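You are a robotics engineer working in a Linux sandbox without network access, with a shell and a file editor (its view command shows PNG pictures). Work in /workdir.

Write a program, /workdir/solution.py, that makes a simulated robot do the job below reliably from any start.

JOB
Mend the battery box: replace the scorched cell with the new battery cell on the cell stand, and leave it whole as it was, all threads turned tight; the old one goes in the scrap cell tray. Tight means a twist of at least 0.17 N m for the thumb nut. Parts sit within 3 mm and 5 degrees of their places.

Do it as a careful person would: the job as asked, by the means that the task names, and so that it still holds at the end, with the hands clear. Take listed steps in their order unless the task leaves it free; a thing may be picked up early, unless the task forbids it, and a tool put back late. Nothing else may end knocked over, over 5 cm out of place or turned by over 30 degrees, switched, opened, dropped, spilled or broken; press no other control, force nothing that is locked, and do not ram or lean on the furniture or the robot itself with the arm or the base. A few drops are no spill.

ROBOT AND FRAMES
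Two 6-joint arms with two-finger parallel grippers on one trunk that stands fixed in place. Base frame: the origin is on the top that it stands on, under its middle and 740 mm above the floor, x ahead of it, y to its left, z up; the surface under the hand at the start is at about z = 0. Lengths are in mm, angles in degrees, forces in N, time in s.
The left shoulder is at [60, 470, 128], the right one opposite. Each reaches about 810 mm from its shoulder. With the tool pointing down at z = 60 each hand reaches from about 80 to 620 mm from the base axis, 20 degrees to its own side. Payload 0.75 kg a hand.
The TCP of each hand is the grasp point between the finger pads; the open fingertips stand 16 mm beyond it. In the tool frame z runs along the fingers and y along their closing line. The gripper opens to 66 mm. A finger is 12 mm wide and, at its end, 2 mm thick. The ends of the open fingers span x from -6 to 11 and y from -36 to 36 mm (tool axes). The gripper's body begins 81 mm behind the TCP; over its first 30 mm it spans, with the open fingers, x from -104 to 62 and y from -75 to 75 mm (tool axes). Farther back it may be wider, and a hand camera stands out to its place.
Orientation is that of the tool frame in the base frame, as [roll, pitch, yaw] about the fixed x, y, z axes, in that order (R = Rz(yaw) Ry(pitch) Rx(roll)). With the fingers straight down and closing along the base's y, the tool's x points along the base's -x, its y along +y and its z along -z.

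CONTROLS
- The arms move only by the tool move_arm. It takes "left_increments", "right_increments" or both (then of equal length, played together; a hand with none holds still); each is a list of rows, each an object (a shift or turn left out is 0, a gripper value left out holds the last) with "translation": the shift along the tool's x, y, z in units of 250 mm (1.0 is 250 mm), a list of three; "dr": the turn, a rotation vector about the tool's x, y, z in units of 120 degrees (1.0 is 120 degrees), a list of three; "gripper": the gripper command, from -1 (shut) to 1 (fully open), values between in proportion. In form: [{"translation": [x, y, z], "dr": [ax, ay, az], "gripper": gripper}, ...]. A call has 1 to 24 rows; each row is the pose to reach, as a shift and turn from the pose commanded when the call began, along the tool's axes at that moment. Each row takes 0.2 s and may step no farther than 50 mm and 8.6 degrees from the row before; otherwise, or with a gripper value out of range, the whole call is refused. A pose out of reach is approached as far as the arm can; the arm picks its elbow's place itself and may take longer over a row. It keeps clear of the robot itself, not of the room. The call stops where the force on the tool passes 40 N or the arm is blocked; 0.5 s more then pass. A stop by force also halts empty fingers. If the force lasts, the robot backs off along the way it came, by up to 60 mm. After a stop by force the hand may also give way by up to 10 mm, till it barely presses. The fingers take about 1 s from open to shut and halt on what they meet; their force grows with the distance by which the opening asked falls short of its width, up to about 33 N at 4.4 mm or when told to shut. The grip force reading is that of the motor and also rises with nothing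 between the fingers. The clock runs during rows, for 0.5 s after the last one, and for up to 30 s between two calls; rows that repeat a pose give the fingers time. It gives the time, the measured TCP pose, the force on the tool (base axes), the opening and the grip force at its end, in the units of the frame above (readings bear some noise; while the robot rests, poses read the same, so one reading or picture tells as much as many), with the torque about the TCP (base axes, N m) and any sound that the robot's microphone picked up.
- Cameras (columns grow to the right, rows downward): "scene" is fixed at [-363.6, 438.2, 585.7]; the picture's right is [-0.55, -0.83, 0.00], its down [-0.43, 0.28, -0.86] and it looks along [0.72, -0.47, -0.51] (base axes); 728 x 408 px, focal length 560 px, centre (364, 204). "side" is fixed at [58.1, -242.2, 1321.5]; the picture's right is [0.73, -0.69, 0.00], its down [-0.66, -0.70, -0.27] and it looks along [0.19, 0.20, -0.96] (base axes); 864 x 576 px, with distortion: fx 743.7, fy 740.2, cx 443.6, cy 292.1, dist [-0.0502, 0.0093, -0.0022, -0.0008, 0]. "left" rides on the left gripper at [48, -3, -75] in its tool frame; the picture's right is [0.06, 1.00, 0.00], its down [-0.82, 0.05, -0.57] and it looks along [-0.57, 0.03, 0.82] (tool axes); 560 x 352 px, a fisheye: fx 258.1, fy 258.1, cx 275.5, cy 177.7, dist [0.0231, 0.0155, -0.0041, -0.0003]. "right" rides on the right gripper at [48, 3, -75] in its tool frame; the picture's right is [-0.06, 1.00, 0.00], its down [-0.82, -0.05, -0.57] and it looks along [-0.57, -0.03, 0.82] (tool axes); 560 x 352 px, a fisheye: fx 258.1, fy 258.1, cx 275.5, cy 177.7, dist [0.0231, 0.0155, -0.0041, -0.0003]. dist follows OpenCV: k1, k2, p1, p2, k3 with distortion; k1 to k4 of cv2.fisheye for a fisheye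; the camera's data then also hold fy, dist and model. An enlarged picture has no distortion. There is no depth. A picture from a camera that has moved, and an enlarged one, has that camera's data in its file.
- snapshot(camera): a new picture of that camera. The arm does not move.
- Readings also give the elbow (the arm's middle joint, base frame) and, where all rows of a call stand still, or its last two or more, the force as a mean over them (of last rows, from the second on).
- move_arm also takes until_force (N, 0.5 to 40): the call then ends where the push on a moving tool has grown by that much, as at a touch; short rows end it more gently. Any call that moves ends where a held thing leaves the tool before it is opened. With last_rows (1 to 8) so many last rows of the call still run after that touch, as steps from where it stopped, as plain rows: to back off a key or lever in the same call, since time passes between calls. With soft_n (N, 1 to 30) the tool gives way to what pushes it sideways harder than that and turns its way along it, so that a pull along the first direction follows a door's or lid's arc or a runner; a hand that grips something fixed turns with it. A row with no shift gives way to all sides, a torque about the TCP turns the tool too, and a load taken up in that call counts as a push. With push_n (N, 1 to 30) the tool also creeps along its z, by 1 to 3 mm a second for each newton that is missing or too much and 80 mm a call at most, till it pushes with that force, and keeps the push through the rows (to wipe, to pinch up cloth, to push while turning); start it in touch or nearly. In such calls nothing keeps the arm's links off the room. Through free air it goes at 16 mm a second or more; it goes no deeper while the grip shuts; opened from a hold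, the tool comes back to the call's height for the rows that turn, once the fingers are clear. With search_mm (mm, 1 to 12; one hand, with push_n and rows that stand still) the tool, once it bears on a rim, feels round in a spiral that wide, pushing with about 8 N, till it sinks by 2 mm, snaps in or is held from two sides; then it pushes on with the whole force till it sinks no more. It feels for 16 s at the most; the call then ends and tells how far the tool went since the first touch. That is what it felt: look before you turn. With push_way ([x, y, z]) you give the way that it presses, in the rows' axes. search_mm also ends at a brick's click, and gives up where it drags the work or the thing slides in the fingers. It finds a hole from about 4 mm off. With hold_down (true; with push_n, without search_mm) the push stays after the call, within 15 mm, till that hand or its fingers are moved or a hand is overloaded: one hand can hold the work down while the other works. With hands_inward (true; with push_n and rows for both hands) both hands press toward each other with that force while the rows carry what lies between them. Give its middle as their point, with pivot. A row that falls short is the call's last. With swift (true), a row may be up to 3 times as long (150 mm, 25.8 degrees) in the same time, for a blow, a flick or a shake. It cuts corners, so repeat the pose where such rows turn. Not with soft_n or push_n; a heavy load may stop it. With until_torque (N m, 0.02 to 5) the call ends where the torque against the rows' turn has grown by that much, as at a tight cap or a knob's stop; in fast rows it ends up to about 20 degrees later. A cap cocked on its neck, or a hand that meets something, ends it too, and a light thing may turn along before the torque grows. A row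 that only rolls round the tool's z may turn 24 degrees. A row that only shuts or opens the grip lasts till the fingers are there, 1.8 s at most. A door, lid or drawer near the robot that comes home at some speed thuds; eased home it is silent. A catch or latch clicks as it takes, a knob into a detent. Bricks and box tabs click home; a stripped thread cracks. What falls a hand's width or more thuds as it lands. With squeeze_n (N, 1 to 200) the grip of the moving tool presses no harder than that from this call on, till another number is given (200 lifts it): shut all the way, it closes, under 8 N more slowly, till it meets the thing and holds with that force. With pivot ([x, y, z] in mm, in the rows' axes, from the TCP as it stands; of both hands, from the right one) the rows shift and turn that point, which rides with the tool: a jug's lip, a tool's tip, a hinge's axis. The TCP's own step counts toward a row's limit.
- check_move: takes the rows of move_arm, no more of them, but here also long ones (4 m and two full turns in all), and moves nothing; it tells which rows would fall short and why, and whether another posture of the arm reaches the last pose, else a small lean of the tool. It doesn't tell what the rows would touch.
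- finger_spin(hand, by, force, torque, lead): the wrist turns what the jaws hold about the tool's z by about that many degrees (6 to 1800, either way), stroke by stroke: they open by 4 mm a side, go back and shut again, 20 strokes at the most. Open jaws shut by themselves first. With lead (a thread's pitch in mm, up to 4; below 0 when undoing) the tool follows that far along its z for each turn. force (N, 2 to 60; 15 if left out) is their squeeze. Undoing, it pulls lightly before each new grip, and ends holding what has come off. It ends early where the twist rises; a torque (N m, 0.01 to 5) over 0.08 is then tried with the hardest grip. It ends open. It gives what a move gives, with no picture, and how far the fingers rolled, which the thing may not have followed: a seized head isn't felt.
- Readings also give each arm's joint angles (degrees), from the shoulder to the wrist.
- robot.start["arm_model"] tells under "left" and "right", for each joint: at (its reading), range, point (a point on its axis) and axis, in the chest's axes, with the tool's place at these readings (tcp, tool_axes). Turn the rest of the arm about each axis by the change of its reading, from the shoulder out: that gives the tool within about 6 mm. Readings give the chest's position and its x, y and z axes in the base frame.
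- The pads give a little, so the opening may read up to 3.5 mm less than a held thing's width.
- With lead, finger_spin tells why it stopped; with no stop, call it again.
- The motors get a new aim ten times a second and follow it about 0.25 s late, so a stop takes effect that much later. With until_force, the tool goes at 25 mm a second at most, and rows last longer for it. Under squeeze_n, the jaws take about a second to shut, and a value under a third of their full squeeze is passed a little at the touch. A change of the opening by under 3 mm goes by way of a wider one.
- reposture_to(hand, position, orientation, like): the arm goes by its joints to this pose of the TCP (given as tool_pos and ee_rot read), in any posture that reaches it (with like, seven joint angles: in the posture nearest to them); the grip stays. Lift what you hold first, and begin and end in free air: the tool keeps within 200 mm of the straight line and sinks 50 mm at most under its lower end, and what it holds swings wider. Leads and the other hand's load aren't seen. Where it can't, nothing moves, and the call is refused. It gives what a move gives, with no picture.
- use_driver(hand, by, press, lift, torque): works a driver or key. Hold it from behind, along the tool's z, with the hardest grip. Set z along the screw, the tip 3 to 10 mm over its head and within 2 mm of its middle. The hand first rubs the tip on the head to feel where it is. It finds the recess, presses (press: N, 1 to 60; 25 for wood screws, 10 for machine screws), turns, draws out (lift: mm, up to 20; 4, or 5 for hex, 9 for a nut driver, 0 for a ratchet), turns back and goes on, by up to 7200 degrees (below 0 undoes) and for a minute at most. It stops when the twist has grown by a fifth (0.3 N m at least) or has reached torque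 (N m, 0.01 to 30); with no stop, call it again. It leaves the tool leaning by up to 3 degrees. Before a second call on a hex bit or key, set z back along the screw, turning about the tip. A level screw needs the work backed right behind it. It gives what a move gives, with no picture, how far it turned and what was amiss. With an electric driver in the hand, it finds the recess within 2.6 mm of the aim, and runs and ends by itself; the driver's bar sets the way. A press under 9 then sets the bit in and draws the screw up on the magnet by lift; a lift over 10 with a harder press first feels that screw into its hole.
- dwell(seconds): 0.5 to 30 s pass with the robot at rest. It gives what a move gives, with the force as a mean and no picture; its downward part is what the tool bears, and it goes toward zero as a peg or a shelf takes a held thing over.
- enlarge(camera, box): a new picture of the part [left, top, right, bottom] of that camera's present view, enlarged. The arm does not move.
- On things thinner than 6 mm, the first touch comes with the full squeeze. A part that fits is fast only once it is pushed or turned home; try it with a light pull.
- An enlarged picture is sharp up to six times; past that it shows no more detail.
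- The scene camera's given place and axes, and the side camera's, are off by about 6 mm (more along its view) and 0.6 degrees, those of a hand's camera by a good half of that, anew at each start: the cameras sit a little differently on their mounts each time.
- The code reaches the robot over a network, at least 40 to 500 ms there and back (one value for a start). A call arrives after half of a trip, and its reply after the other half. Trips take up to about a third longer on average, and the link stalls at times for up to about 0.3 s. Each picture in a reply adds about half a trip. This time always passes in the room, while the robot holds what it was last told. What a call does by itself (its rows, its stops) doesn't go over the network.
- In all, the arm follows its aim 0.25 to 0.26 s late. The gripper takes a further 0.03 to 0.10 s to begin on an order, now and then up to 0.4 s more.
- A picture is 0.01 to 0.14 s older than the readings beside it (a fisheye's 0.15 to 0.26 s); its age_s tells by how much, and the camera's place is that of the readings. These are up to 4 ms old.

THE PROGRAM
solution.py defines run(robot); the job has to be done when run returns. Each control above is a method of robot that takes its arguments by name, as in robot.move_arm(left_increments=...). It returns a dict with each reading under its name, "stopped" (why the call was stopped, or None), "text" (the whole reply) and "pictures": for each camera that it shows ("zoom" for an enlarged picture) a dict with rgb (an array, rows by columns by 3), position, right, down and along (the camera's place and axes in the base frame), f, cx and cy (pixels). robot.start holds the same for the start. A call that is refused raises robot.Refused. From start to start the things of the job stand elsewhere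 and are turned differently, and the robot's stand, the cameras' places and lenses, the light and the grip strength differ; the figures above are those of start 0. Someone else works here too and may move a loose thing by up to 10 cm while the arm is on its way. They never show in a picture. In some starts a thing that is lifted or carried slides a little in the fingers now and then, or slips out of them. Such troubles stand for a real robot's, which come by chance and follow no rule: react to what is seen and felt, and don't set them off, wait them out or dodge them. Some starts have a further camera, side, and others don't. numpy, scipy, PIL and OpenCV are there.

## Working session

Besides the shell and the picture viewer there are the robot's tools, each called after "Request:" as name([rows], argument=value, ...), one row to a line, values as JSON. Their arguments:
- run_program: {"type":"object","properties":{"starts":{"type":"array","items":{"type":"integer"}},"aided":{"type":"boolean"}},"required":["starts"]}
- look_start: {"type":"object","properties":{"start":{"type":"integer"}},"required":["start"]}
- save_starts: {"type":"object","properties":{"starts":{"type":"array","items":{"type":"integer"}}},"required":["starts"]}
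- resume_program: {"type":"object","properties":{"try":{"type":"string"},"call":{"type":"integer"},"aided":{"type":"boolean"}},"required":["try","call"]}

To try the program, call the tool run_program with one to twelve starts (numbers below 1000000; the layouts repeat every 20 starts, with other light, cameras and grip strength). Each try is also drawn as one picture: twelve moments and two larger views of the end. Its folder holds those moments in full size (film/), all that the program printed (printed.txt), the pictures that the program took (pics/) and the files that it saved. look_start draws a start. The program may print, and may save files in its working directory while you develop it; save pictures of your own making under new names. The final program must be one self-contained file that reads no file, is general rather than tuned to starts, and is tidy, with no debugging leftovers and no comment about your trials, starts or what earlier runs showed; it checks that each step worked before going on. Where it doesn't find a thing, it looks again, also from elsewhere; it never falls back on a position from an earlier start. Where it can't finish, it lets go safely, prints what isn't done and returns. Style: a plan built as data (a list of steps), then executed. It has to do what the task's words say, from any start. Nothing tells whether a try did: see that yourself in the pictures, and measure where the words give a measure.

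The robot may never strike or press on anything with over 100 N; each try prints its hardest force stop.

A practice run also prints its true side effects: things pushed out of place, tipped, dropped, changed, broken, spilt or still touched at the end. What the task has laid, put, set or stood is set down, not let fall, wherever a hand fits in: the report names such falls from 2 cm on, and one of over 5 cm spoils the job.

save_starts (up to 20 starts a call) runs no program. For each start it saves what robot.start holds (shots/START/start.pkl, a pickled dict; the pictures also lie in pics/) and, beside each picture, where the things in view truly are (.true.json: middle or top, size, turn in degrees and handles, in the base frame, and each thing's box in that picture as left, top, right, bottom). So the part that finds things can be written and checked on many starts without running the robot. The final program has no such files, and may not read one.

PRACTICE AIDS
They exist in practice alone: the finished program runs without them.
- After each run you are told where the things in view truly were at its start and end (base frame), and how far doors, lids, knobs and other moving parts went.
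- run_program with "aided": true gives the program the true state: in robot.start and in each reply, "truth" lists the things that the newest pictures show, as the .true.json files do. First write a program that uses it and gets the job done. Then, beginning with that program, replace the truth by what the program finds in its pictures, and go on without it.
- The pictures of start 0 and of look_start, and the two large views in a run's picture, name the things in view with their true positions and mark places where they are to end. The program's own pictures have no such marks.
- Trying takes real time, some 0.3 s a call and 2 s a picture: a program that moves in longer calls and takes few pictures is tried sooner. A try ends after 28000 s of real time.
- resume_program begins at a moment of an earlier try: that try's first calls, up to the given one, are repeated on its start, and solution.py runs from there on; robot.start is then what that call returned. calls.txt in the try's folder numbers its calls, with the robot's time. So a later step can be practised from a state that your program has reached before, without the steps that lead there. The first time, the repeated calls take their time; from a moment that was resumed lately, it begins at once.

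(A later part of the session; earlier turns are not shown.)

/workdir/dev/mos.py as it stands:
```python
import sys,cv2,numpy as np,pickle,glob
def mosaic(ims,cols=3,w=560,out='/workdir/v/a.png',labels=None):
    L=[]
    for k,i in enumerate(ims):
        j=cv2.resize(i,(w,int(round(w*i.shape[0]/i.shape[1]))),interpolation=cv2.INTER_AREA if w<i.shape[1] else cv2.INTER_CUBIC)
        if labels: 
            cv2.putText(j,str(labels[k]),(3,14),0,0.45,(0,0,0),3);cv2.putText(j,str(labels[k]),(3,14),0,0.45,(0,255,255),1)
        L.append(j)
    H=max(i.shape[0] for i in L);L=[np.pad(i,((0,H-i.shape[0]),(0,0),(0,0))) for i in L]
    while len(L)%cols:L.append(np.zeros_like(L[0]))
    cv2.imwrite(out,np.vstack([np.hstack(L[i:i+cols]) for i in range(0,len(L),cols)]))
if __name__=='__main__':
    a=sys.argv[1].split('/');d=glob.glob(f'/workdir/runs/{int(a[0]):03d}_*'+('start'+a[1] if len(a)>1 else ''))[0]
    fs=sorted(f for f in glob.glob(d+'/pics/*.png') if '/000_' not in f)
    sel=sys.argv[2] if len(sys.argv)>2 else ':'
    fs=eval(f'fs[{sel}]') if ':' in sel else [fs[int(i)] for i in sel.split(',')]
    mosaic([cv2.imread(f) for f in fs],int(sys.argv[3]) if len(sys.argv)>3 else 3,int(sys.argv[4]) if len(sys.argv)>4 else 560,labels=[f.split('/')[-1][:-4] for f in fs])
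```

View /workdir/v/a.png

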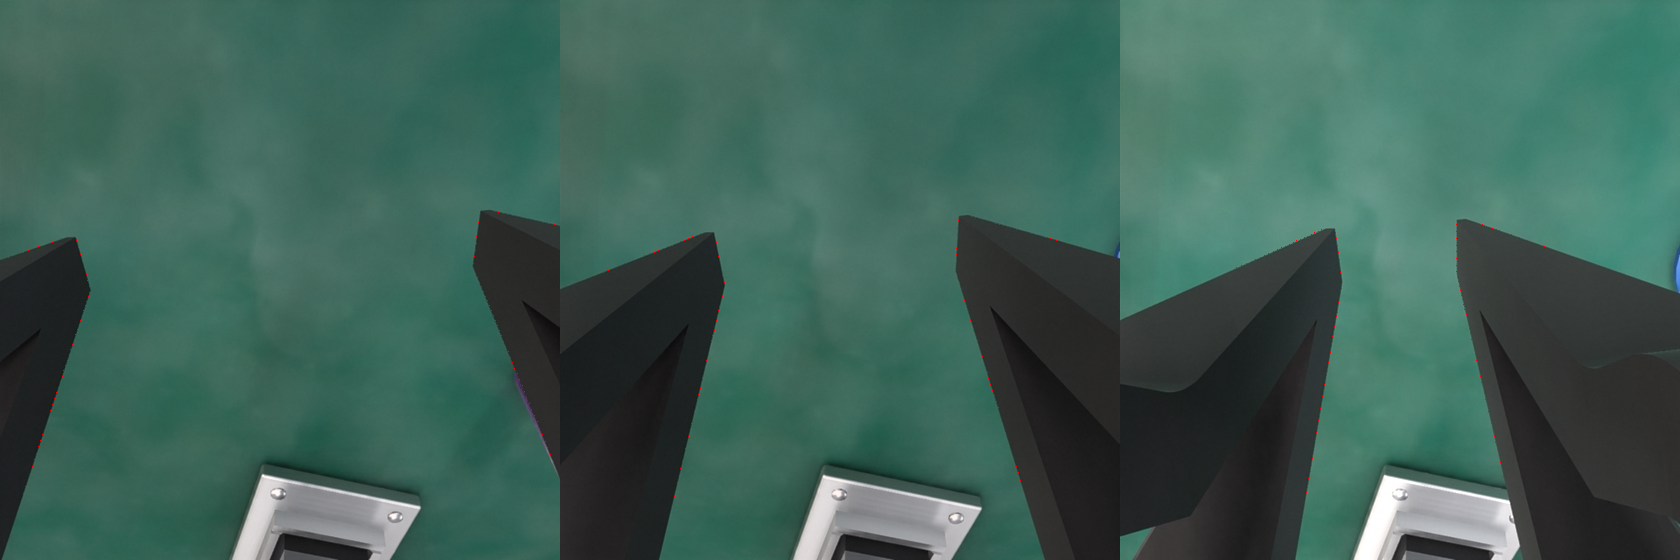

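```bash
mkdir -p /workdir/dev/src; cd /workdir/dev/src
cat > 10_geometry.py <<'E'
import cv2
import numpy as np
from scipy.spatial.transform import Rotation

RAD = np.pi / 180


class Trouble(Exception):
    """A step did not work out."""


# ---------------------------------------------------------------- geometry (mm, degrees)

def pose(p=(0, 0, 0), R=np.eye(3)):
    T = np.eye(4)
    T[:3, :3], T[:3, 3] = R, p
    return T


def inv(T):
    return pose(-T[:3, :3].T @ T[:3, 3], T[:3, :3].T)


def apply(T, X):
    return np.asarray(X, float) @ T[:3, :3].T + T[:3, 3]


def rot(w):
    return cv2.Rodrigues(RAD * np.array(w, float))[0]


def rot_y(a):
    c, s = np.cos(a * RAD), np.sin(a * RAD)
    return np.array([[c, 0, s], [0, 1, 0], [-s, 0, c]])


def rot_z(a):
    c, s = np.cos(a * RAD), np.sin(a * RAD)
    return np.array([[c, -s, 0], [s, c, 0], [0, 0, 1]])


def twist(x):
    return pose(x[:3], rot(x[3:]))


def untwist(T):
    return np.r_[T[:3, 3], Rotation.from_matrix(T[:3, :3]).as_rotvec(degrees=True)]


def adjoint(T):
    """Carries a small twist from the frame T into the frame that T is given in."""
    A = np.zeros((6, 6))
    A[:3, :3] = A[3:, 3:] = T[:3, :3]
    A[:3, 3:] = RAD * np.cross(T[:3, 3], T[:3, :3].T).T
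    return A


def between(A, B, t):
    turn = untwist(inv(A) @ B)[3:]
    return pose(A[:3, 3] + t * (B[:3, 3] - A[:3, 3]), A[:3, :3] @ rot(t * turn))


def raised(T, dz):
    return pose((0, 0, dz)) @ T


def at_height(T, z):
    return raised(T, z - T[2, 3])


def flat(x, y, yaw, z=0.0):
    return pose((x, y, z), rot_z(yaw))


def yaw_of(T):
    return np.arctan2(T[1, 0], T[0, 0]) / RAD


def tilt_of(T):
    return np.arccos(np.clip(T[2, 2], -1, 1)) / RAD


def wrap(a, period=360):
    return (a + period / 2) % period - period / 2


def pointing_down(p, heading, lean=0.0):
    """Tool pose whose camera faces the heading; the fingers lean that way by lean."""
    return pose(p, rot_z(heading) @ rot_y(180 - lean))


def norm(x):
    return np.linalg.norm(x, axis=-1)


E
cat > 20_shapes.py <<'E'
# ---------------------------------------------------------------- shapes
# Each shape gives points and tangents along its edges, and the span over which rays run inside it.

def segment(a, b, step):
    a, b = np.array(a, float), np.array(b, float)
    n = max(int(norm(b - a) / step), 1)
    return a + np.outer((np.arange(n) + 0.5) / n, b - a), np.tile((b - a) / norm(b - a), (n, 1))


class Line:
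    solid = False

    def __init__(self, a, b):
        self.a, self.b = a, b

    def edges(self, eye, step):
        return [segment(self.a, self.b, step / 2)]


class Block:
    """An upright box; a rectangular mark if it has no height."""

    def __init__(self, half_x, half_y, z0, z1=None, x=0.0, y=0.0):
        self.solid = z1 is not None
        self.lo = np.array([x - half_x, y - half_y, z0])
        self.hi = np.array([x + half_x, y + half_y, z1 if self.solid else z0])

    def edges(self, eye, step):
        (x0, y0, z0), (x1, y1, z1) = self.lo, self.hi
        c = [(x0, y0), (x1, y0), (x1, y1), (x0, y1)]
        out = [segment((*c[i], z), (*c[i - 1], z), step) for z in (z1, z0)[:1 + self.solid] for i in range(4)]
        return out + [segment((*p, z0), (*p, z1), step) for p in c if z1 - z0 > 3]

    def span(self, eye, D, shrink):
        a, b = (self.lo + shrink - eye) / D, (self.hi - shrink - eye) / D
        return np.minimum(a, b).max(1), np.maximum(a, b).min(1)


class Round:
    """An upright cylinder; a circular mark if it has no height."""

    def __init__(self, r, z0, z1=None, x=0.0, y=0.0):
        self.solid = z1 is not None
        self.r, self.z0, self.z1, self.c = r, z0, z1 if self.solid else z0, np.array([x, y])

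    def edges(self, eye, step):
        a = np.linspace(0, 2 * np.pi, max(16, int(10 * self.r / step)), endpoint=False)
        ring = self.c + self.r * np.c_[np.cos(a), np.sin(a)]
        out = [(np.c_[ring, 0 * a + z], np.c_[-np.sin(a), np.cos(a), 0 * a])
               for z in (self.z1, self.z0)[:1 + self.solid]]
        e = eye[:2] - self.c
        if self.z1 - self.z0 > 3 and norm(e) > self.r:
            for side in (-1, 1):
                b = np.arctan2(e[1], e[0]) + side * np.arccos(self.r / norm(e))
                p = self.c + self.r * np.array([np.cos(b), np.sin(b)])
                out.append(segment((*p, self.z0), (*p, self.z1), step))
        return out

    def span(self, eye, D, shrink):
        e = eye[:2] - self.c
        A, B = (D[:, :2] ** 2).sum(1), D[:, :2] @ e
        root = np.sqrt(np.maximum(B * B - A * (e @ e - (self.r - shrink) ** 2), 0))
        a, b = (self.z0 + shrink - eye[2]) / D[:, 2], (self.z1 - shrink - eye[2]) / D[:, 2]
        return np.maximum((-B - root) / A, np.minimum(a, b)), np.minimum((root - B) / A, np.maximum(a, b))


def outline(shapes, eye, step):
    parts = [edge for shape in shapes for edge in shape.edges(eye, step)]
    return np.vstack([p for p, _ in parts]), np.vstack([d for _, d in parts])


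def hidden(shapes, eye, P, shrink=0.08):
    """Which of the points lie behind one of the shapes as seen from the eye."""
    D = P - eye
    D = np.where(abs(D) < 1e-9, 1e-9, D)
    out = np.zeros(len(P), bool)
    for shape in shapes:
        if shape.solid:
            t0, t1 = shape.span(eye, D, shrink)
            out |= (t0 < t1) & (t0 < 1) & (t1 > 0)
    return out


E
cat > 40_vision.py <<'E'
# ---------------------------------------------------------------- pictures

class View:
    """An undistorted picture with its colour gradients."""

    def __init__(self, picture):
        u, _, v = np.linalg.svd(np.array([picture["right"], picture["down"], picture["along"]], float).T)
        self.stated = pose(picture["position"], u @ v)
        self.f, self.centre = picture["f"], np.array([picture["cx"], picture["cy"]]) - 0.5
        self.rgb = np.ascontiguousarray(picture["rgb"])
        self.h, self.w = self.rgb.shape[:2]
        tone = cv2.GaussianBlur(20 * np.sqrt(self.rgb.astype(np.float32) + 10), (0, 0), 1.0)
        self.gx, self.gy = cv2.Sobel(tone, -1, 1, 0, scale=1 / 8), cv2.Sobel(tone, -1, 0, 1, scale=1 / 8)
        self.free = np.ones((self.h, self.w), np.uint8)

    def pixels(self, X):
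        return self.f * X[..., :2] / np.maximum(X[..., 2:], 1.0) + self.centre

    def rays(self, uv):
        uv = np.asarray(uv, float)
        return np.concatenate([(uv - self.centre) / self.f, np.ones(uv.shape[:-1] + (1,))], -1)

    def shows(self, uv):
        u, v = np.round(uv[..., 0]).astype(int), np.round(uv[..., 1]).astype(int)
        inside = (u > 3) & (v > 3) & (u < self.w - 4) & (v < self.h - 4)
        return inside & (self.free[np.clip(v, 0, self.h - 1), np.clip(u, 0, self.w - 1)] > 0)

    def cover(self, X):
        """Leaves out what lies behind the hull of these points."""
        hull = cv2.convexHull(np.clip(self.pixels(X), -2e4, 2e4).astype(np.int32))
        cv2.fillConvexPoly(self.free, hull, 0)
        cv2.polylines(self.free, [hull], True, 0, 8)

    @staticmethod
    def sample(image, uv):
        uv = uv.astype(np.float32)
        return cv2.remap(image, uv[..., 0], uv[..., 1], cv2.INTER_LINEAR)

    def contrast(self, uv, n):
        """Strength of an edge across the normals n."""
        gx, gy = self.sample(self.gx, uv), self.sample(self.gy, uv)
        nx, ny = n[..., :1].astype(np.float32), n[..., 1:].astype(np.float32)
        return np.maximum(norm(gx * nx + gy * ny) - norm(gy * nx - gx * ny), 0)

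    def nearest_edges(self, uv, n, reach):
        """Distance along each normal to the likeliest edge, and a weight for it."""
        offsets = 0.5 * np.arange(-int(2 * reach) - 2, int(2 * reach) + 3)
        r = self.contrast(uv[:, None] + offsets[None, :, None] * n[:, None], n[:, None])
        mid = r[:, 1:-1]
        peaks = (mid >= r[:, :-2]) & (mid > r[:, 2:])
        merit = peaks * mid / (mid + 5) * np.exp(-0.5 * (1.3 * offsets[1:-1] / reach) ** 2)
        k, i = np.arange(len(r)), merit.argmax(1) + 1
        a, b, c = r[k, i - 1], r[k, i], r[k, i + 1]
        distance = offsets[i] + 0.25 * np.clip((a - c) / np.minimum(a - 2 * b + c, -1e-6), -1, 1)
        return distance, np.where((merit.max(1) > 0) & (b > 1.5), b / (b + 4), 0)


class Fit:
    """Lays the edges of some shapes onto a picture, starting from an uncertain pose in the camera's frame.

    shift is the twist from that pose to the one found, info what the edges alone know of it,
    and support the share of the visible edge points that lie on an edge of the picture."""

    def __init__(self, view, shapes, start, cov, screens=(), step=2.0):
        self.view, self.shapes, self.start, self.screens, self.step = view, shapes, start, screens, step
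        self.cov = cov + 1e-6 * np.eye(6)
        self.prior = np.linalg.inv(self.cov)
        self.shift, self.info, self.support, self.count = np.zeros(6), np.zeros((6, 6)), 0.0, 0
        results = [r for r in map(self.refine, self.guesses()) if r]
        if results:
            _, self.shift, self.info, self.support, self.count = max(results, key=lambda r: r[0])
        self.T = start @ twist(self.shift)

    def visible(self, T):
        eye = inv(T)[:3, 3]
        P, D = outline(self.shapes, eye, self.step)
        X = apply(T, P)
        keep = (X[:, 2] > 10) & self.view.shows(self.view.pixels(X))
        P, D, X = P[keep], D[keep], X[keep]
        keep = ~hidden(self.shapes, eye, P)
        for shapes, S in self.screens:
            keep &= ~hidden(shapes, inv(S)[:3, 3], apply(inv(S), X))
        return P[keep], D[keep]

    def project(self, T, P, D):
        """Pixels, edge normals, and how a twist of the shapes moves the pixels."""
        X = apply(T, P)
        lens = np.zeros((len(P), 2, 3))
        lens[:, 0, 0] = lens[:, 1, 1] = 1
        lens[:, :, 2] = -X[:, :2] / X[:, 2:]
        lens = (lens * (self.view.f / X[:, 2])[:, None, None]) @ T[:3, :3]
        t = np.einsum("nij,nj->ni", lens, D)
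        n = np.c_[-t[:, 1], t[:, 0]] / (norm(t)[:, None] + 1e-9)
        J = np.concatenate([lens, RAD * np.cross(P[:, None], lens)], 2)
        return self.view.pixels(X), n, J, np.minimum(norm(t) * self.step / 3, 1)

    def guesses(self):
        """The best few twists on a grid over the three ways in which the outline is least sure."""
        P, D = self.visible(self.start)
        if len(P) < 12:
            return []
        pick = slice(None, None, max(1, len(P) // 130))
        uv, n, J, share = self.project(self.start, P[pick], D[pick])
        root = np.linalg.cholesky(self.cov)
        _, spread, ways = np.linalg.svd(np.einsum("ni,nij->nj", n, J) @ root / np.sqrt(len(uv)), full_matrices=False)
        counts = np.minimum(np.round(3.2 * spread[:3] / 1.6), [22, 16, 5]).astype(int)
        axes = [np.arange(-c, c + 1) * 3.2 / max(c, 1) for c in counts]
        grid = np.stack(np.meshgrid(*axes), -1).reshape(-1, 3)
        grid = grid[norm(grid) < 3.6]
        twists = grid @ ways[:3] @ root.T
        r = self.view.contrast(uv + np.einsum("nij,kj->kni", J, twists, optimize=True), n[None])
        score = (r / (r + 5)) @ share / share.sum() * (1 - 0.012 * norm(grid) ** 2)
        found = [np.zeros(6)]
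        while len(found) < 4 and score.max() > 0:
            best = score.argmax()
            if grid[best].any():
                found.append(twists[best])
            score[norm((grid - grid[best]) * spread[:3]) < 3.5] = 0
        return found

    def refine(self, x):
        for i, reach in enumerate((6, 5, 4, 4, 3, 3, 2, 2, 1.5)):
            T = self.start @ twist(x)
            if i % 3 == 0:
                P, D = self.visible(T)
                if len(P) < 12:
                    return None
            uv, n, J, share = self.project(T, P, D)
            J = np.einsum("ni,nij->nj", n, J)
            distance, strength = self.view.nearest_edges(uv, n, reach)
            dx = np.zeros(6)
            for _ in range(4):
                weight = share * strength / (1 + ((distance - J @ dx) / (0.3 * reach)) ** 2) / (0.7 * reach) ** 2
                info = J.T @ (J * weight[:, None])
                dx = np.linalg.solve(info + self.prior, J.T @ (weight * distance) - self.prior @ x)
            x = untwist(twist(x) @ twist(dx))
        on_edge = share * (abs(distance - J @ dx) < 1.2) / share.sum()
        merit = on_edge @ strength - 0.002 * x @ self.prior @ x
        return merit, x, info, on_edge @ (strength > 0), len(P)


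# ---------------------------------------------------------------- what is known, and how surely

class Belief:
    """One Gaussian over the errors of both arms and the poses of all things."""

    def __init__(self):
        self.cov, self.owners = np.zeros((0, 0)), []

    def add(self, owner, sigma):
        owner.slot = slice(len(self.cov), len(self.cov) + len(sigma))
        self.cov = np.pad(self.cov, (0, len(sigma)))
        self.owners.append(owner)
        self.reset(owner, np.diag(np.square(sigma)))

    def reset(self, owner, cov):
        self.cov[owner.slot] = 0
        self.cov[:, owner.slot] = 0
        self.cov[owner.slot, owner.slot] = cov

    def loosen(self, owner, cov):
        self.cov[owner.slot, owner.slot] += cov

    def fade(self, index, keep, sigma):
        self.cov[index] *= keep[:, None]
        self.cov[:, index] *= keep
        self.cov[index, index] += (1 - keep ** 2) * sigma ** 2

    def absorb(self, H, fit):
        """Takes in a fit whose twist depends on the unknowns by H."""
        floor = np.diag(np.square([0.1, 0.1, 0.15, 0.08, 0.08, 0.06]))
        soften = np.linalg.inv(np.eye(6) + fit.info @ (fit.cov + floor))
        PH = self.cov @ H.T
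        dx = PH @ soften @ (fit.info + fit.prior) @ fit.shift
        self.cov = self.cov - PH @ soften @ fit.info @ PH.T
        self.cov = (self.cov + self.cov.T) / 2
        for owner in self.owners:
            owner.nudge(dx[owner.slot])


E
cat > 50_arm.py <<'E'
# ---------------------------------------------------------------- the arms

SHOULDER, UPPER_ARM, FOREARM, HAND = np.array([60.0, 470.0, 128.0]), 306.0, 300.0, 200.0
ELBOW_CRANK = 11.31
DEAD_BAND = np.array([0.27, 0.45, 0.43, 0.08, 0.06, 0.25])     # what friction holds each joint back by
TIP_X, TIP_Z = 3.5, 16.0                                       # middle of the fingertips in the tool frame
# An arm's unknown errors: joint zeros, sag, joint gains, the stand, the camera's mount, local play.
ARM_SIGMA = np.r_[1.2, 2, 2, 3, 3, 3, [0.8] * 3, [0.8] * 6, 8, 8, 2, 0.3, 0.3, 1.2,
                  [3] * 3, [0.35] * 3, 0.07, 0.09, 0.09, 0.12, 0.12, 0.12]
ZEROS, SAG, GAINS, STAND, MOUNT, PLAY = (slice(a, b) for a, b in ((0, 6), (6, 9), (9, 15), (15, 21), (21, 27), (27, 33)))


def finger_edges(opening):
    w = opening / 2 - 0.1
    return [Line(np.multiply(a, (1, s, 1)), np.multiply(b, (1, s, 1))) for s in (-1, 1) for a, b in (
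        ((8.5, w, 16), (-1.45, w, 16)),
        ((-1.45, w, 16), (-14.5, w + 3.67, -20)),
        ((8.5, w + 1.9, 16), (12.4, w + 11.04, -4)))]


def finger_hulls(opening):
    w = opening / 2
    hull = np.array([(8.5, w, 16), (-1.5, w, 16), (8.5, w + 1.9, 16), (-14.5, w + 3.4, -20), (-30, w + 3.4, -62),
                     (17, w + 22, -27), (17, w + 45, -30), (0, w + 45, -62), (15, w + 3.4, -66)])
    return [hull, hull * (1, -1, 1)]


class Arm:
    """One arm: where its tool truly is, and moves that allow for the friction of its joints."""

    def __init__(self, robot, name, belief, readings):
        self.robot, self.name, self.belief, self.readings = robot, name, belief, readings
        self.side = 1 if name == "right" else -1
        self.shoulder = SHOULDER * (1, -self.side, 1)
        self.errors = np.zeros(len(ARM_SIGMA))
        belief.add(self, ARM_SIGMA)
        self.q = self.joints()
        self.lens = robot.start["pictures"][name]
        self.mount = inv(self.nominal(self.q)) @ View(self.lens).stated
        self.held = None
        self.forget_command()

    # -- kinematics

    def chain(self, q):
        """The tool's pose by the motors alone, with the joints' axes and places."""
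        s = self.side
        turret = rot_z(s * q[0])
        elbow = self.shoulder + UPPER_ARM * (turret @ rot_y(q[1] + ELBOW_CRANK))[:, 2]
        forearm = turret @ rot_y(q[1] + q[2]) @ rot_z(s * q[3])
        wrist = elbow + FOREARM * forearm[:, 2]
        hand = forearm @ rot_y(q[4]) @ rot_z(s * q[5])
        axes = [s * turret[:, 2], turret[:, 1], turret[:, 1], s * forearm[:, 2], forearm[:, 1], s * hand[:, 2]]
        places = [self.shoulder, self.shoulder, elbow, wrist, wrist, wrist]
        return pose(wrist + HAND * hand[:, 2], hand), np.array(axes), np.array(places)

    def nominal(self, q):
        return self.chain(q)[0]

    def jacobian(self, q):
        T, axes, places = self.chain(q)
        return np.vstack([RAD * np.cross(axes, T[:3, 3] - places).T, axes.T])

    def true(self, q, errors=None):
        e = self.errors if errors is None else errors
        upper, fore, hand = np.sin(RAD * np.array([q[1] + ELBOW_CRANK, q[1] + q[2], q[1] + q[2] + q[4]]))
        dq = e[ZEROS] + e[PLAY] + e[GAINS] * (q - (55, 5, 90, 0, 85, -30)) / 100
        dq[[1, 2, 4]] += e[SAG] * (upper + 0.6 * fore + 0.15 * hand, fore + 0.25 * hand, hand)
        return twist(e[STAND]) @ self.nominal(q + dq)

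    def solve(self, T, q=None):
        """Joint readings at which the tool truly has the pose T; None if it is out of reach."""
        if q is None:
            out = T[:3, 3] - HAND * T[:3, 2] - self.shoulder
            bearing = np.arctan2(out[1], out[0]) / RAD
            roll = wrap(bearing - np.arctan2(-T[0, 1], T[1, 1]) / RAD)
            q = [self.side * bearing, 5, 90, 0, 80, self.side * roll]
        q = np.array(q, float)
        for _ in range(25):
            now = self.true(q)
            miss = np.r_[T[:3, 3] - now[:3, 3], untwist(T @ inv(now))[3:]]
            if abs(miss).max() < 0.01:
                return q if 17 < q[2] < 165 and -90 < q[1] < 68 and q[4] < 123 and abs(q[5]) < 170 else None
            J = self.jacobian(q)
            dq = np.linalg.solve(J.T @ J + 1e-4 * np.eye(6), J.T @ miss)
            q += dq * min(1, 20 / abs(dq).max())
        return None

    def joints(self):
        """The joint readings, sharpened with the finer reading of the tool's place."""
        q = np.delete(self.readings[self.name + "_joint angles"], 2).astype(float)
        J = self.jacobian(q)[:3]
        miss = self.readings[self.name + "_tool_pos"] - self.nominal(q)[:3, 3]
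        return q + J.T @ np.linalg.solve(J @ J.T + 14 * np.eye(3), miss)

    @property
    def tool(self):
        return self.true(self.q)

    @property
    def opening(self):
        return self.readings[self.name + "_grip_width"]

    def eye(self, errors=None):
        """The camera's pose in the tool frame."""
        return self.mount @ twist((self.errors if errors is None else errors)[MOUNT])

    def nudge(self, dx):
        self.errors += dx

    # -- motion

    def forget_command(self):
        self.command, self.doubt = self.q.copy(), np.ones(6)

    def call(self, control, **arguments):
        reply = getattr(self.robot, control)(**arguments)
        self.readings.update(reply)
        q = self.joints()
        keep = np.full(6, 0.96 * np.exp(-abs(q - self.q).max() / 15))
        self.errors[PLAY] *= keep
        self.belief.fade(np.arange(self.slot.start, self.slot.stop)[PLAY], keep, ARM_SIGMA[PLAY])
        self.q = q
        return reply

    def play(self, commands, opening=None, **options):
        """Sends joint commands, one a row."""
        for first in range(0, len(commands), 24):
            batch, here = commands[first:first + 24], inv(self.nominal(self.command))
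            steps = [untwist(here @ self.nominal(c)) for c in batch]
            rows = [{"translation": list(np.round(s[:3] / 250, 6)), "dr": list(np.round(s[3:] / 120, 6))} for s in steps]
            if opening is not None:
                rows[0]["gripper"] = float(np.clip(opening / 33 - 1, -1, 1))
            reply = self.call("move_arm", **{self.name + "_increments": rows}, **options)
            self.command = batch[-1].copy()
            if reply["stopped"]:
                self.forget_command()
                break
        return reply

    def move(self, *waypoints, pace=35.0, opening=None, **options):
        """Takes the tool along straight lines through true poses, pace mm a row."""
        path, T = [self.q], self.tool
        for goal in waypoints:
            gap = untwist(inv(T) @ goal)
            n = int(np.ceil(max(norm(gap[:3]) / pace, norm(gap[3:]) / 6.5, 1e-6)))
            for i in range(1, n + 1):
                path.append(self.solve(between(T, goal, i / n), path[-1]))
                if path[-1] is None:
                    raise Trouble(f"the {self.name} hand does not reach {np.round(goal[:3, 3])}")
            T = goal
        return self.follow(path, opening, **options)

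    def follow(self, path, opening=None, **options):
        """Leads each joint by its dead band, and takes the lead off once it has arrived."""
        commands = [b + DEAD_BAND * np.clip((b - a) / 0.04, -1, 1) for a, b in zip(path, path[1:])]
        self.doubt = np.minimum(self.doubt + 0.002 + 2e-4 * norm(path[-1] - path[0]) ** 2, 1)
        reply = self.play(commands + [commands[-1], path[-1]], opening, **options)
        if not reply["stopped"]:
            moved = abs(path[-1] - path[0]) > 0.04
            gain = moved * self.doubt / (self.doubt + 0.02)
            self.command += gain * np.clip(self.q - path[-1], -1.5, 1.5)
            self.doubt *= 1 - gain
        return reply

    def grip(self, opening, **options):
        return self.play([self.command] * 2, opening, **options)

    def picture(self, points, margin=1.25):
        """An enlarged picture that holds these points of the tool frame."""
        X = apply(inv(self.eye()), points)
        slope = np.clip(X[:, :2] / np.maximum(X[:, 2:], 1.0), -1.4, 1.4)
        middle = (slope.max(0) + slope.min(0)) / 2
        half = max(margin * np.ptp(slope, axis=0).max() / 2, 0.2)
        return self.enlarged(middle, half)

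    def enlarged(self, box):
        reply = self.robot.enlarge(camera=self.name, box=[int(round(b)) for b in box])
        view = View(reply["pictures"]["zoom"])
        return view


E
cd ..; cat > t11.py <<'E'
import json,numpy as np
k=[0.0231,0.0155,-0.0041,-0.0003]
def und(u,v):
    x,y=(u-275.5)/258.1,(v-177.7)/258.1;r=np.hypot(x,y);t=r
    for i in range(20): t=r/(1+k[0]*t**2+k[1]*t**4+k[2]*t**6+k[3]*t**8)
    return np.array([x,y])*np.tan(t)/r
for f,b in(('003_start10/pics/016',[0,0,560,352]),('003_start10/pics/017',[140,88,420,264]),('003_start10/pics/077',[210,100,350,190]),('006_start1/pics/008',[90,0,460,352]),('006_start1/pics/036',[170,50,380,260])):
    j=json.load(open(f'../runs/{f}_zoom.json'));F=j['f']
    C=np.array([und(u,v) for u in b[::2] for v in b[1::2]])
    print(np.round([-j['cx']/F,-j['cy']/F,(560-j['cx'])/F,(560-j['cy'])/F],3),np.round(np.r_[C.min(0),C.max(0)],3))
E
python3 t11.py
```

```text
[-2.142 -2.142  2.145  2.145] [-2.206 -1.504  2.407  1.455]
[-0.599 -0.631  0.648  0.616] [-0.599 -0.402  0.647  0.385]
[-0.266 -0.42   0.305  0.151] [-0.267 -0.318  0.305  0.049]
[-1.042 -1.052  1.035  1.026] [-1.042 -0.999  1.034  0.971]
[-0.469 -0.576  0.464  0.357] [-0.469 -0.567  0.464  0.348]
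```

```bash
cd /workdir/dev/src
python3 - <<'E'
s=open('50_arm.py').read()
i=s.index('    def picture(self')
s=s[:i]+'''    def picture(self, points, margin=1.2):
        """An enlarged picture that holds these points of the tool frame, as far as the camera sees them."""
        X = apply(inv(self.eye()), points)
        slopes = np.clip(X[:, :2] / np.maximum(X[:, 2:], 1.0), (-1.3, -0.9), (1.3, 0.9))
        middle, half = (slopes.max(0) + slopes.min(0)) / 2, np.maximum(margin * np.ptp(slopes, axis=0) / 2, 0.2)
        corners = middle + half * np.array([[-1, -1], [-1, 1], [1, -1], [1, 1]])
        angle = np.arctan(norm(corners))
        angle *= np.polyval([*self.lens["dist"][::-1], 1], angle ** 2)
        u, v = ((self.lens["cx"], self.lens["cy"]) + self.lens["f"] * corners * (angle / norm(corners))[:, None]).T
        h, w = self.lens["rgb"].shape[:2]
        box = np.clip([u[:2].max(), v[::2].max(), u[2:].min(), v[1::2].min()], [0, 0, 40, 40], [w - 40, h - 40, w, h])
        return View(self.robot.enlarge(camera=self.name, box=[int(round(b)) for b in box])["pictures"]["zoom"])


'''
open('50_arm.py','w').write(s)
E
cat > ../x_common.py <<'E'
import pickle,time
np.set_printoptions(precision=2,suppress=True,linewidth=170)
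FIXTURE=[Block(37.6,104.4,0,8),Block(26.5,84.5,8,17.5),Block(20,78,8,24)]
HOOD=[Block(20,78,0,77.15)]
NUT=[Round(12.02,4.25,15.2),Round(7,0,4.25),Round(3.15,15.2)]
class Thing:
    def __init__(s,name,shapes,T,belief,sigma):
        s.name,s.shapes,s.T,s.holder=name,shapes,T,None;belief.add(s,sigma)
    def nudge(s,dx): s.T=s.T@twist(dx)
def lifted(shapes,x,y,z):
    import copy;out=copy.deepcopy(shapes)
    for s in out:
        if isinstance(s,Block): s.lo+=(x,y,z);s.hi+=(x,y,z)
        else: s.c=s.c+(x,y);s.z0+=z;s.z1+=z
    return out
class W:
    def __init__(s,robot):
        s.robot=robot;s.b=Belief();s.rd=dict(robot.start);s.A={h:Arm(robot,h,s.b,s.rd) for h in('right','left')};s.log=[]
    def H(s,arm,th):
        f=lambda e:inv(arm.eye(e))@(th.T if th.holder is arm else inv(arm.true(arm.q,e))@th.T)
        Z=f(arm.errors);H=np.zeros((6,len(s.b.cov)));Zi=inv(Z)
        H[:,arm.slot]=np.array([untwist(Zi@f(arm.errors+d))/.01 for d in np.eye(33)*.01]).T
        if hasattr(th,'slot'):H[:,th.slot]=np.eye(6)
        return Z,H
    def pic(s,arm,pts,tag='',cover=True,margin=1.3):
        v=arm.picture(pts,margin)
        if cover:
            for hull in finger_hulls(arm.opening): v.cover(apply(inv(arm.eye()),hull))
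        s.log.append(dict(tag=tag,h=arm.name,rgb=v.rgb,f=v.f,c=v.centre,free=v.free,q=arm.q,tool=arm.tool,eye=arm.eye(),opening=arm.opening,fits=[]))
        return v
    def look(s,arm,th,tag='',cover=True,margin=1.3):
        P=outline(th.shapes,np.zeros(3),5)[0]
        v=s.pic(arm,apply(th.T if th.holder is arm else inv(arm.tool)@th.T,P),tag or th.name,cover,margin)
        Z,H=s.H(arm,th);t=time.process_time();f=Fit(v,th.shapes,Z,H@s.b.cov@H.T)
        print(len(s.log)-1,arm.name,th.name,'sup %.2f'%f.support,f.count,f.shift,np.sqrt(np.diag(f.cov)),'%.2fs'%(time.process_time()-t))
        if f.support>.5: s.b.absorb(H,f)
        s.log[-1]['fits'].append(v.pixels(apply(f.T,f.visible(f.T)[0])));s.log[-1].update(tool=arm.tool,eye=arm.eye())
        return f
    def calib(s,arm,box):
        class F: name='fingers';T=np.eye(4);holder=arm
        sd=arm.side
        for g in(30,60):
            arm.grip(g);F.shapes=finger_edges(arm.opening);s.look(arm,F,cover=False,margin=1.4)
        for d,hd in(([0,-130,230],90),([-15,-60,190],30),([10,-80,180],120),([0,-70,165],90)):
            arm.move(box.T@pointing_down(np.array(d)*[1,sd,1],sd*hd));s.look(arm,box,margin=1.5)
    def zoom(s,cam,c,r):
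        p=s.robot.start['pictures'][cam]
        X=np.array([p['right'],p['down'],p['along']])@(c-p['position']);u,v=p['f']*X[:2]/X[2]+[p['cx'],p['cy']];r=p['f']*r/X[2]
        return s.robot.enlarge(camera=cam,box=[int(u-r),int(v-r*.7),int(u+r),int(v+r*.7)])
    def truth(s,cam='scene',skip=('leaflet','tray','stand','weight','yoke')):
        for t in s.robot.snapshot(camera=cam)['truth']:
            if not any(k in t['name'] for k in skip): print('   ',{k:v for k,v in t.items() if k!='box'})
    def save(s): pickle.dump(s.log,open('log.pkl','wb'))
def extra(r): return [l for l in r['text'].split('\n') if not l.startswith(('left','right','chest'))],r['stopped']
E
cat > ../x1.py <<'E'
def run(robot):
    w=W(robot)
    try: go(w,robot)
    finally: w.save()
def go(w,robot):
    c=[np.array(t['centre']) for t in robot.start['truth'] if t['name']=='battery hood'][0]
    box=Thing('box',FIXTURE+lifted(HOOD,0,0,24)+lifted(NUT,0,66,101.15)+lifted(NUT,0,-66,101.15),flat(c[0],c[1],0),w.b,[.01]*6)
    home=lambda a:pointing_down([280,-380*a.side,280],50*a.side)
    for a in w.A.values(): a.move(home(a))
    for k,a in enumerate(w.A.values()):
        sd=a.side;h=a.name
        w.calib(a,box)
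        G=box.T@pointing_down([0,-66*sd,120.5],90*sd)
        a.move(raised(G,20),opening=40);w.look(a,box)
        for i in range(3): a.move(G,pace=8);print('err',untwist(inv(G)@a.tool))
        w.look(a,box);a.move(G,pace=8);print('err',untwist(inv(G)@a.tool))
        for i in range(8):
            r=a.call('finger_spin',hand=h,by=-720,force=25,torque=1.0,lead=-1.0);a.forget_command()
            print(extra(r),a.opening,untwist(inv(G)@a.tool),w.rd[h+'_wrist_force'],w.rd[h+'_moment'])
            w.pic(a,[[25,25,10],[-25,-25,10]],'spin')
            print([t for t in robot.snapshot(camera=h)['truth'] if 'nut' in t['name'] and (t['centre'][1]-c[1])*sd<0])
            if a.opening<26: break
        a.move(raised(a.tool,25),pace=8)
        P=pointing_down([c[0]+90,c[1]-sd*230,19.5],90*sd)
        a.move(at_height(P,150),raised(P,20));w.pic(a,[[25,25,10],[-25,-25,10]],'held');a.move(P,pace=6);a.grip(45);a.move(raised(P,25),pace=10);w.pic(a,[[25,25,30],[-25,-25,30]],'down')
        a.move(at_height(P,200),home(a))
        box.shapes=box.shapes[:-3]
    a=w.A['right'];G=box.T@pointing_down([0,0,100],90)
    a.move(raised(G,70),opening=66);w.look(a,box);a.move(G,pace=10);w.look(a,box);a.move(G);a.grip(0);print(a.opening)
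    w.zoom('scene',c+[0,0,30],100)
    r=a.move(raised(G,105),pace=8);print(extra(r),w.rd['right_wrist_force']);w.pic(a,[[60,45,10],[-80,-45,10]],'hood held')
    a.move(raised(G,105)@pose([220,0,0]));w.zoom('scene',c+[0,0,0],100);w.truth()
    a=w.A['left']
    for d,hd,ln in(([0,40,150],-90,0),([-40,30,150],-20,0),([0,130,130],-90,25),([-50,90,110],-50,20)):
        a.move(box.T@pointing_down(d,hd,ln),opening=66);w.pic(a,apply(inv(a.tool)@box.T,[[x,y,z] for x in(-20,20) for y in(-78,78) for z in(30,110)]),'inside',margin=1.05)
    w.truth('left')
E
cd /workdir; cat dev/src/{10,20,40,50}*.py dev/x_common.py dev/x1.py > solution.py; python3 -c "
import solution as S,pickle,numpy as np
class R: start=pickle.load(open('shots/10/start.pkl','rb'))
w=S.W(R)
for a in w.A.values():
    print(a.q,a.solve(a.tool),a.solve(S.pointing_down([210,0,150],90*a.side)),a.solve(S.pointing_down([210,0,150],90*a.side,30)),S.pointing_down([210,0,150],90*a.side,30)[:3,2])
"
```

```text
[51.36 13.53 69.44  0.08 98.27 50.9 ] [51.36 13.53 69.44  0.08 98.27 50.9 ] [ 72.3   27.97  64.87   0.    87.16 -17.7 ] [ 67.93  10.33  96.98  15.25  45.57 -30.15] [ 0.    0.5  -0.87]
[ 52.8   22.36  56.4    0.1  102.52  52.5 ] [ 52.8   22.36  56.4    0.1  102.52  52.5 ] [ 72.3   27.97  64.87   0.    87.16 -17.7 ] [ 67.93  10.33  96.98  15.25  45.57 -30.15] [ 0.   -0.5  -0.87]
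```

Request:
run_program(starts=[10], aided=true)

```text
start 10: the program ran to its end; ended at 359 s after 92 calls; force stops 3, the hardest at 53 N; side effects: bb foot was pushed out of place; picture: runs/007_start10/film.png
truly, at the start (base frame, mm): battery cell middle [155.0, -224.0, 33.0], turned 30.0 degrees; battery hood middle [210.0, -40.0, 63.0], turned -90.0 degrees; thumb nut middle [210.0, 26.0, 109.0], turned -90.0 degrees; thumb nut middle [210.0, -106.0, 109.0], turned -90.0 degrees; scrap cell tray top [190.0, 290.0, 3.0], turned -90.0 degrees; battery box leaflet middle [477.0, -81.0, 133.0], turned -92.0 degrees; cell carrier middle [210.0, -40.0, 60.0], turned -90.0 degrees; cell stand middle [150.0, -280.0, 9.0], turned -90.0 degrees; scrap cell tray middle [190.0, 290.0, 15.0], turned -90.0 degrees
truly, at the end (base frame, mm): battery cell middle [155.0, -224.0, 33.0], turned 30.0 degrees; battery hood middle [334.0, -208.0, 55.0], turned -125.0 degrees; thumb nut middle [372.0, -154.0, 101.0], turned -124.0 degrees; thumb nut middle [297.0, -263.0, 101.0], turned -17.0 degrees; scrap cell tray top [190.0, 290.0, 3.0], turned -90.0 degrees; cell stand middle [150.0, -280.0, 9.0], turned -90.0 degrees; cell carrier middle [335.0, -208.0, 52.0], turned -125.0 degrees; steel weight middle [-65.0, 160.0, 10.0], turned -92.0 degrees; scrap cell tray middle [190.0, 290.0, 15.0], turned -90.0 degrees; battery box leaflet middle [493.0, -79.0, 133.0], turned -89.0 degrees
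5  0.38] [1.36 1.38 1.36 0.27 0.21 0.25] 0.13s
19 left box sup 0.55 806 [ 0.69  0.62  1.05 -0.02 -0.07  0.06] [1.15 1.21 1.2  0.23 0.16 0.17] 0.18s
20 left box sup 0.58 799 [ 1.33  0.19  0.51 -0.04  0.01  0.17] [0.66 0.72 0.78 0.16 0.11 0.11] 0.18s
err [-1.67  1.74 -0.13 -0.08 -0.14 -0.25]
err [-0.75  1.09  1.41  0.08  0.04 -0.07]
err [ 0.04  0.51  2.48  0.1   0.21 -0.02]
21 left box sup 0.46 630 [ 0.94 -0.27  0.69 -0.13 -0.14  0.06] [0.73 0.79 0.85 0.17 0.11 0.12] 0.16s
err [ 0.06  0.63  2.14  0.01  0.21 -0.08]
(['t: 311.1', 'stops so far: 3, the hardest at 53 N', 'fingers rolled: 0.0', 'strokes: 0', 'stopped: the jaws are shut, and hold nothing'], 'the jaws are shut, and hold nothing') 0.0 [-0.43  1.12  2.01 -0.15  0.02 -0.06] [2.0, -5.4, 0.7] [-0.03, 0.1, -0.07]
[]
25 right box sup 0.57 331 [-0.2   0.5   0.09  0.03 -0.05 -0.04] [1.38 1.48 1.64 0.28 0.17 0.16] 0.12s
26 right box sup 0.56 240 [ 0.29  1.02  1.28  0.22 -0.11 -0.02] [0.91 0.98 0.95 0.2  0.13 0.15] 0.11s
0.0
(['t: 340.9', 'stops so far: 3, the hardest at 53 N'], None) [-0.4, 0.2, -1.9]
    {'name': 'battery cell', 'centre': [155.0, -224.0, 33.0], 'size': [18.0, 18.0, 65.0], 'yaw': 30.0, 'tilt': 0, 'foot_top_z': [0.0, 65.0]}
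    {'name': 'battery hood', 'centre': [334.0, -208.0, 55.0], 'size': [156.0, 40.0, 77.0], 'yaw': -125.0, 'tilt': 0, 'foot_top_z': [16.0, 93.0]}
    {'name': 'thumb nut', 'centre': [372.0, -154.0, 101.0], 'size': [24.0, 24.0, 15.0], 'yaw': -124.0, 'tilt': 0, 'foot_top_z': [93.0, 108.0]}
    {'name': 'thumb nut', 'centre': [297.0, -263.0, 101.0], 'size': [24.0, 24.0, 15.0], 'yaw': -17.0, 'tilt': 0, 'foot_top_z': [93.0, 108.0]}
    {'name': 'cell carrier', 'centre': [335.0, -208.0, 52.0], 'size': [156.0, 40.0, 103.0], 'yaw': -125.0, 'tilt': 0, 'foot_top_z': [0.0, 103.0]}
    {'name': 'battery cell', 'centre': [155.0, -224.0, 33.0], 'size': [18.0, 18.0, 65.0], 'yaw': 30.0, 'tilt': 0, 'foot_top_z': [0.0, 65.0]}
    {'name': 'battery hood', 'centre': [334.0, -208.0, 55.0], 'size': [156.0, 40.0, 77.0], 'yaw': -125.0, 'tilt': 0, 'foot_top_z': [16.0, 93.0]}
    {'name': 'thumb nut', 'centre': [372.0, -154.0, 101.0], 'size': [24.0, 24.0, 15.0], 'yaw': -124.0, 'tilt': 0, 'foot_top_z': [93.0, 108.0]}
    {'name': 'thumb nut', 'centre': [297.0, -263.0, 101.0], 'size': [24.0, 24.0, 15.0], 'yaw': -17.0, 'tilt': 0, 'foot_top_z': [93.0, 108.0]}
    {'name': 'cell carrier', 'centre': [335.0, -208.0, 52.0], 'size': [156.0, 40.0, 103.0], 'yaw': -125.0, 'tilt': 0, 'foot_top_z': [0.0, 103.0]}
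```

```bash
cd /workdir; head -30 runs/007_start10/printed.txt | cut -c1-330; cat > dev/show.py <<'E'
import sys,pickle,glob,cv2,numpy as np
from mos import mosaic
a=sys.argv[1].split('/');d=glob.glob(f'/workdir/runs/{int(a[0]):03d}_*'+('start'+a[1] if len(a)>1 else ''))[0]
L=pickle.load(open(d+'/log.pkl','rb'));I=list(range(len(L)));sel=sys.argv[2]
I=eval(f'I[{sel}]') if ':' in sel else [int(i) for i in sel.split(',')]
ims=[]
for i in I:
    e=L[i];im=e['rgb'][:,:,::-1].copy()
    if len(sys.argv)<6:
        cv2.drawContours(im,cv2.findContours(e['free'],cv2.RETR_LIST,cv2.CHAIN_APPROX_NONE)[0],-1,(255,128,0))
        for uv,c in zip(e['fits'],[(0,0,255),(255,0,255),(0,255,255),(255,255,0)]*4):
            uv=np.round(uv).astype(int);im[uv[:,1],uv[:,0]]=c
    ims.append(im)
mosaic(ims,int(sys.argv[3]) if len(sys.argv)>3 else 3,int(sys.argv[4]) if len(sys.argv)>4 else 560,labels=[f"{i} {L[i]['h']} {L[i]['tag']}" for i in I])
E
python3 dev/show.py 7 2,5,7,8,9,15 3 480
```

```text
0 right fingers sup 0.99 138 [-0.77 -0.54  0.23 -0.16 -0.13 -0.59] [3.03 3.05 3.01 0.35 0.35 0.35] 0.28s
1 right fingers sup 0.99 138 [ 0.2   0.   -0.41 -0.02 -0.02 -0.01] [0.12 0.11 0.23 0.14 0.2  0.15] 0.01s
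2 right box sup 0.81 1001 [ -7.3  -12.17  -1.65  -1.57   1.41   1.36] [27.41 28.77 23.87  4.05  3.3   3.45] 0.52s
3 right box sup 0.87 985 [-0.38 -0.3  -1.04 -0.24  0.23 -0.06] [2.37 1.75 2.52 0.35 0.27 0.56] 0.18s
4 right box sup 0.77 1166 [-0.01  0.72  0.15  0.2   0.01  0.02] [1.34 1.36 1.24 0.25 0.21 0.27] 0.22s
5 right box sup 0.93 918 [ 0.12  0.12 -0.09  0.02 -0.08  0.  ] [1.1  1.18 1.08 0.2  0.16 0.16] 0.18s
6 right box sup 0.91 838 [ 0.08  0.19  0.23  0.05 -0.01 -0.01] [0.7  0.8  0.72 0.14 0.11 0.12] 0.19s
err [0.97 0.1  1.08 0.02 0.26 0.08]
err [-1.   -0.33  1.03  0.16 -0.32  0.  ]
err [-0.46 -0.2   0.95  0.1  -0.17  0.01]
7 right box sup 0.89 807 [-0.18  0.21 -0.24  0.02  0.06  0.04] [0.71 0.83 0.77 0.15 0.11 0.12] 0.15s
err [-0.15 -0.53  0.66  0.13 -0.2   0.1 ]
(['t: 103.2', 'fingers rolled: -133.0', 'strokes: 5'], None) 66.1 [  -1.21    2.45   15.58   -1.45    2.69 -152.61] [-1.1, -6.4, -0.8] [0.09, 0.04, 0.02]
[{'name': 'thumb nut', 'centre': [209.0, -106.0, 109.0], 'size': [24.0, 24.0, 15.0], 'yaw': 40.0, 'tilt': 0, 'foot_top_z': [101.0, 116.0]}]
(['t: 167.7', 'fingers rolled: -4.0', 'strokes: 3', 'stopped: the twist at the wrist rose to the torque asked for'], 'the twist at the wrist rose to the torque asked for') 66.1 [ -2.02  -2.55  30.11   0.96   1.41 -37.78] [1.2, 1.4, 0.6] [-0.13, 0.01, 0.06]
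[{'name': 'thumb nut', 'centre': [210.0, -105.0, 109.0], 'size': [24.0, 24.0, 15.0], 'yaw': 40.0, 'tilt': 0, 'foot_top_z': [101.0, 116.0]}]
(['t: 209.2', 'stopped: the force on the tool changed by as much as was asked; the commanded pose is now the measured one', 'fingers rolled: -32.0', 'strokes: 2'], 'the force on the tool changed by as much as was asked; the commanded pose is now the measured one') 65.5 [  -0.21    0.09   -0.71    0.05    2.18 -127.7 ] [-1.8, -7.
[{'name': 'thumb nut', 'centre': [193.0, -105.0, 111.0], 'size': [24.0, 24.0, 15.0], 'yaw': 84.0, 'tilt': 11, 'foot_top_z': [101.0, 121.0]}]
(['t: 265.2', 'fingers rolled: -3.0', 'strokes: 3', 'stopped: the arm has no room for the strokes'], 'the arm has no room for the strokes') 22.7 [ -1.21   1.04   1.72  -0.89   3.08 -99.63] [0.2, 0.6, 3.5] [-0.08, 0.01, -0.15]
[{'name': 'thumb nut', 'centre': [210.0, -105.0, 109.0], 'size': [24.0, 24.0, 15.0], 'yaw': 89.0, 'tilt': 0, 'foot_top_z': [102.0, 117.0]}]
14 left fingers sup 1.00 138 [ 4.03 -2.    0.8   0.05  0.14  0.45] [3.03 3.05 3.01 0.35 0.35 0.35] 0.31s
15 left fingers sup 0.99 138 [ 0.13 -0.   -0.43 -0.02  0.   -0.08] [0.11 0.11 0.22 0.14 0.19 0.13] 0.01s
16 left box sup 0.55 896 [ -1.73 -10.57   4.82  -1.8   -0.81   3.22] [27.8  28.59 26.22  4.14  3.22  3.45] 0.49s
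17 left box sup 0.58 958 [ 1.31  1.97 -4.86 -0.11 -0.05  0.06] [2.42 1.85 2.44 0.39 0.27 0.6 ] 0.18s
18 left box sup 0.50 1040 [ 1.68 -1.35  0.58 -0.23  0.05  0.38] [1.36 1.38 1.36 0.27 0.21 0.25] 0.13s
19 left box sup 0.55 806 [ 0.69  0.62  1.05 -0.02 -0.07  0.06] [1.15 1.21 1.2  0.23 0.16 0.17] 0.18s
20 left box sup 0.58 799 [ 1.33  0.19  0.51 -0.04  0.01  0.17] [0.66 0.72 0.78 0.16 0.11 0.11] 0.18s
err [-1.67  1.74 -0.13 -0.08 -0.14 -0.25]
err [-0.75  1.09  1.41  0.08  0.04 -0.07]
err [ 0.04  0.51  2.48  0.1   0.21 -0.02]
```

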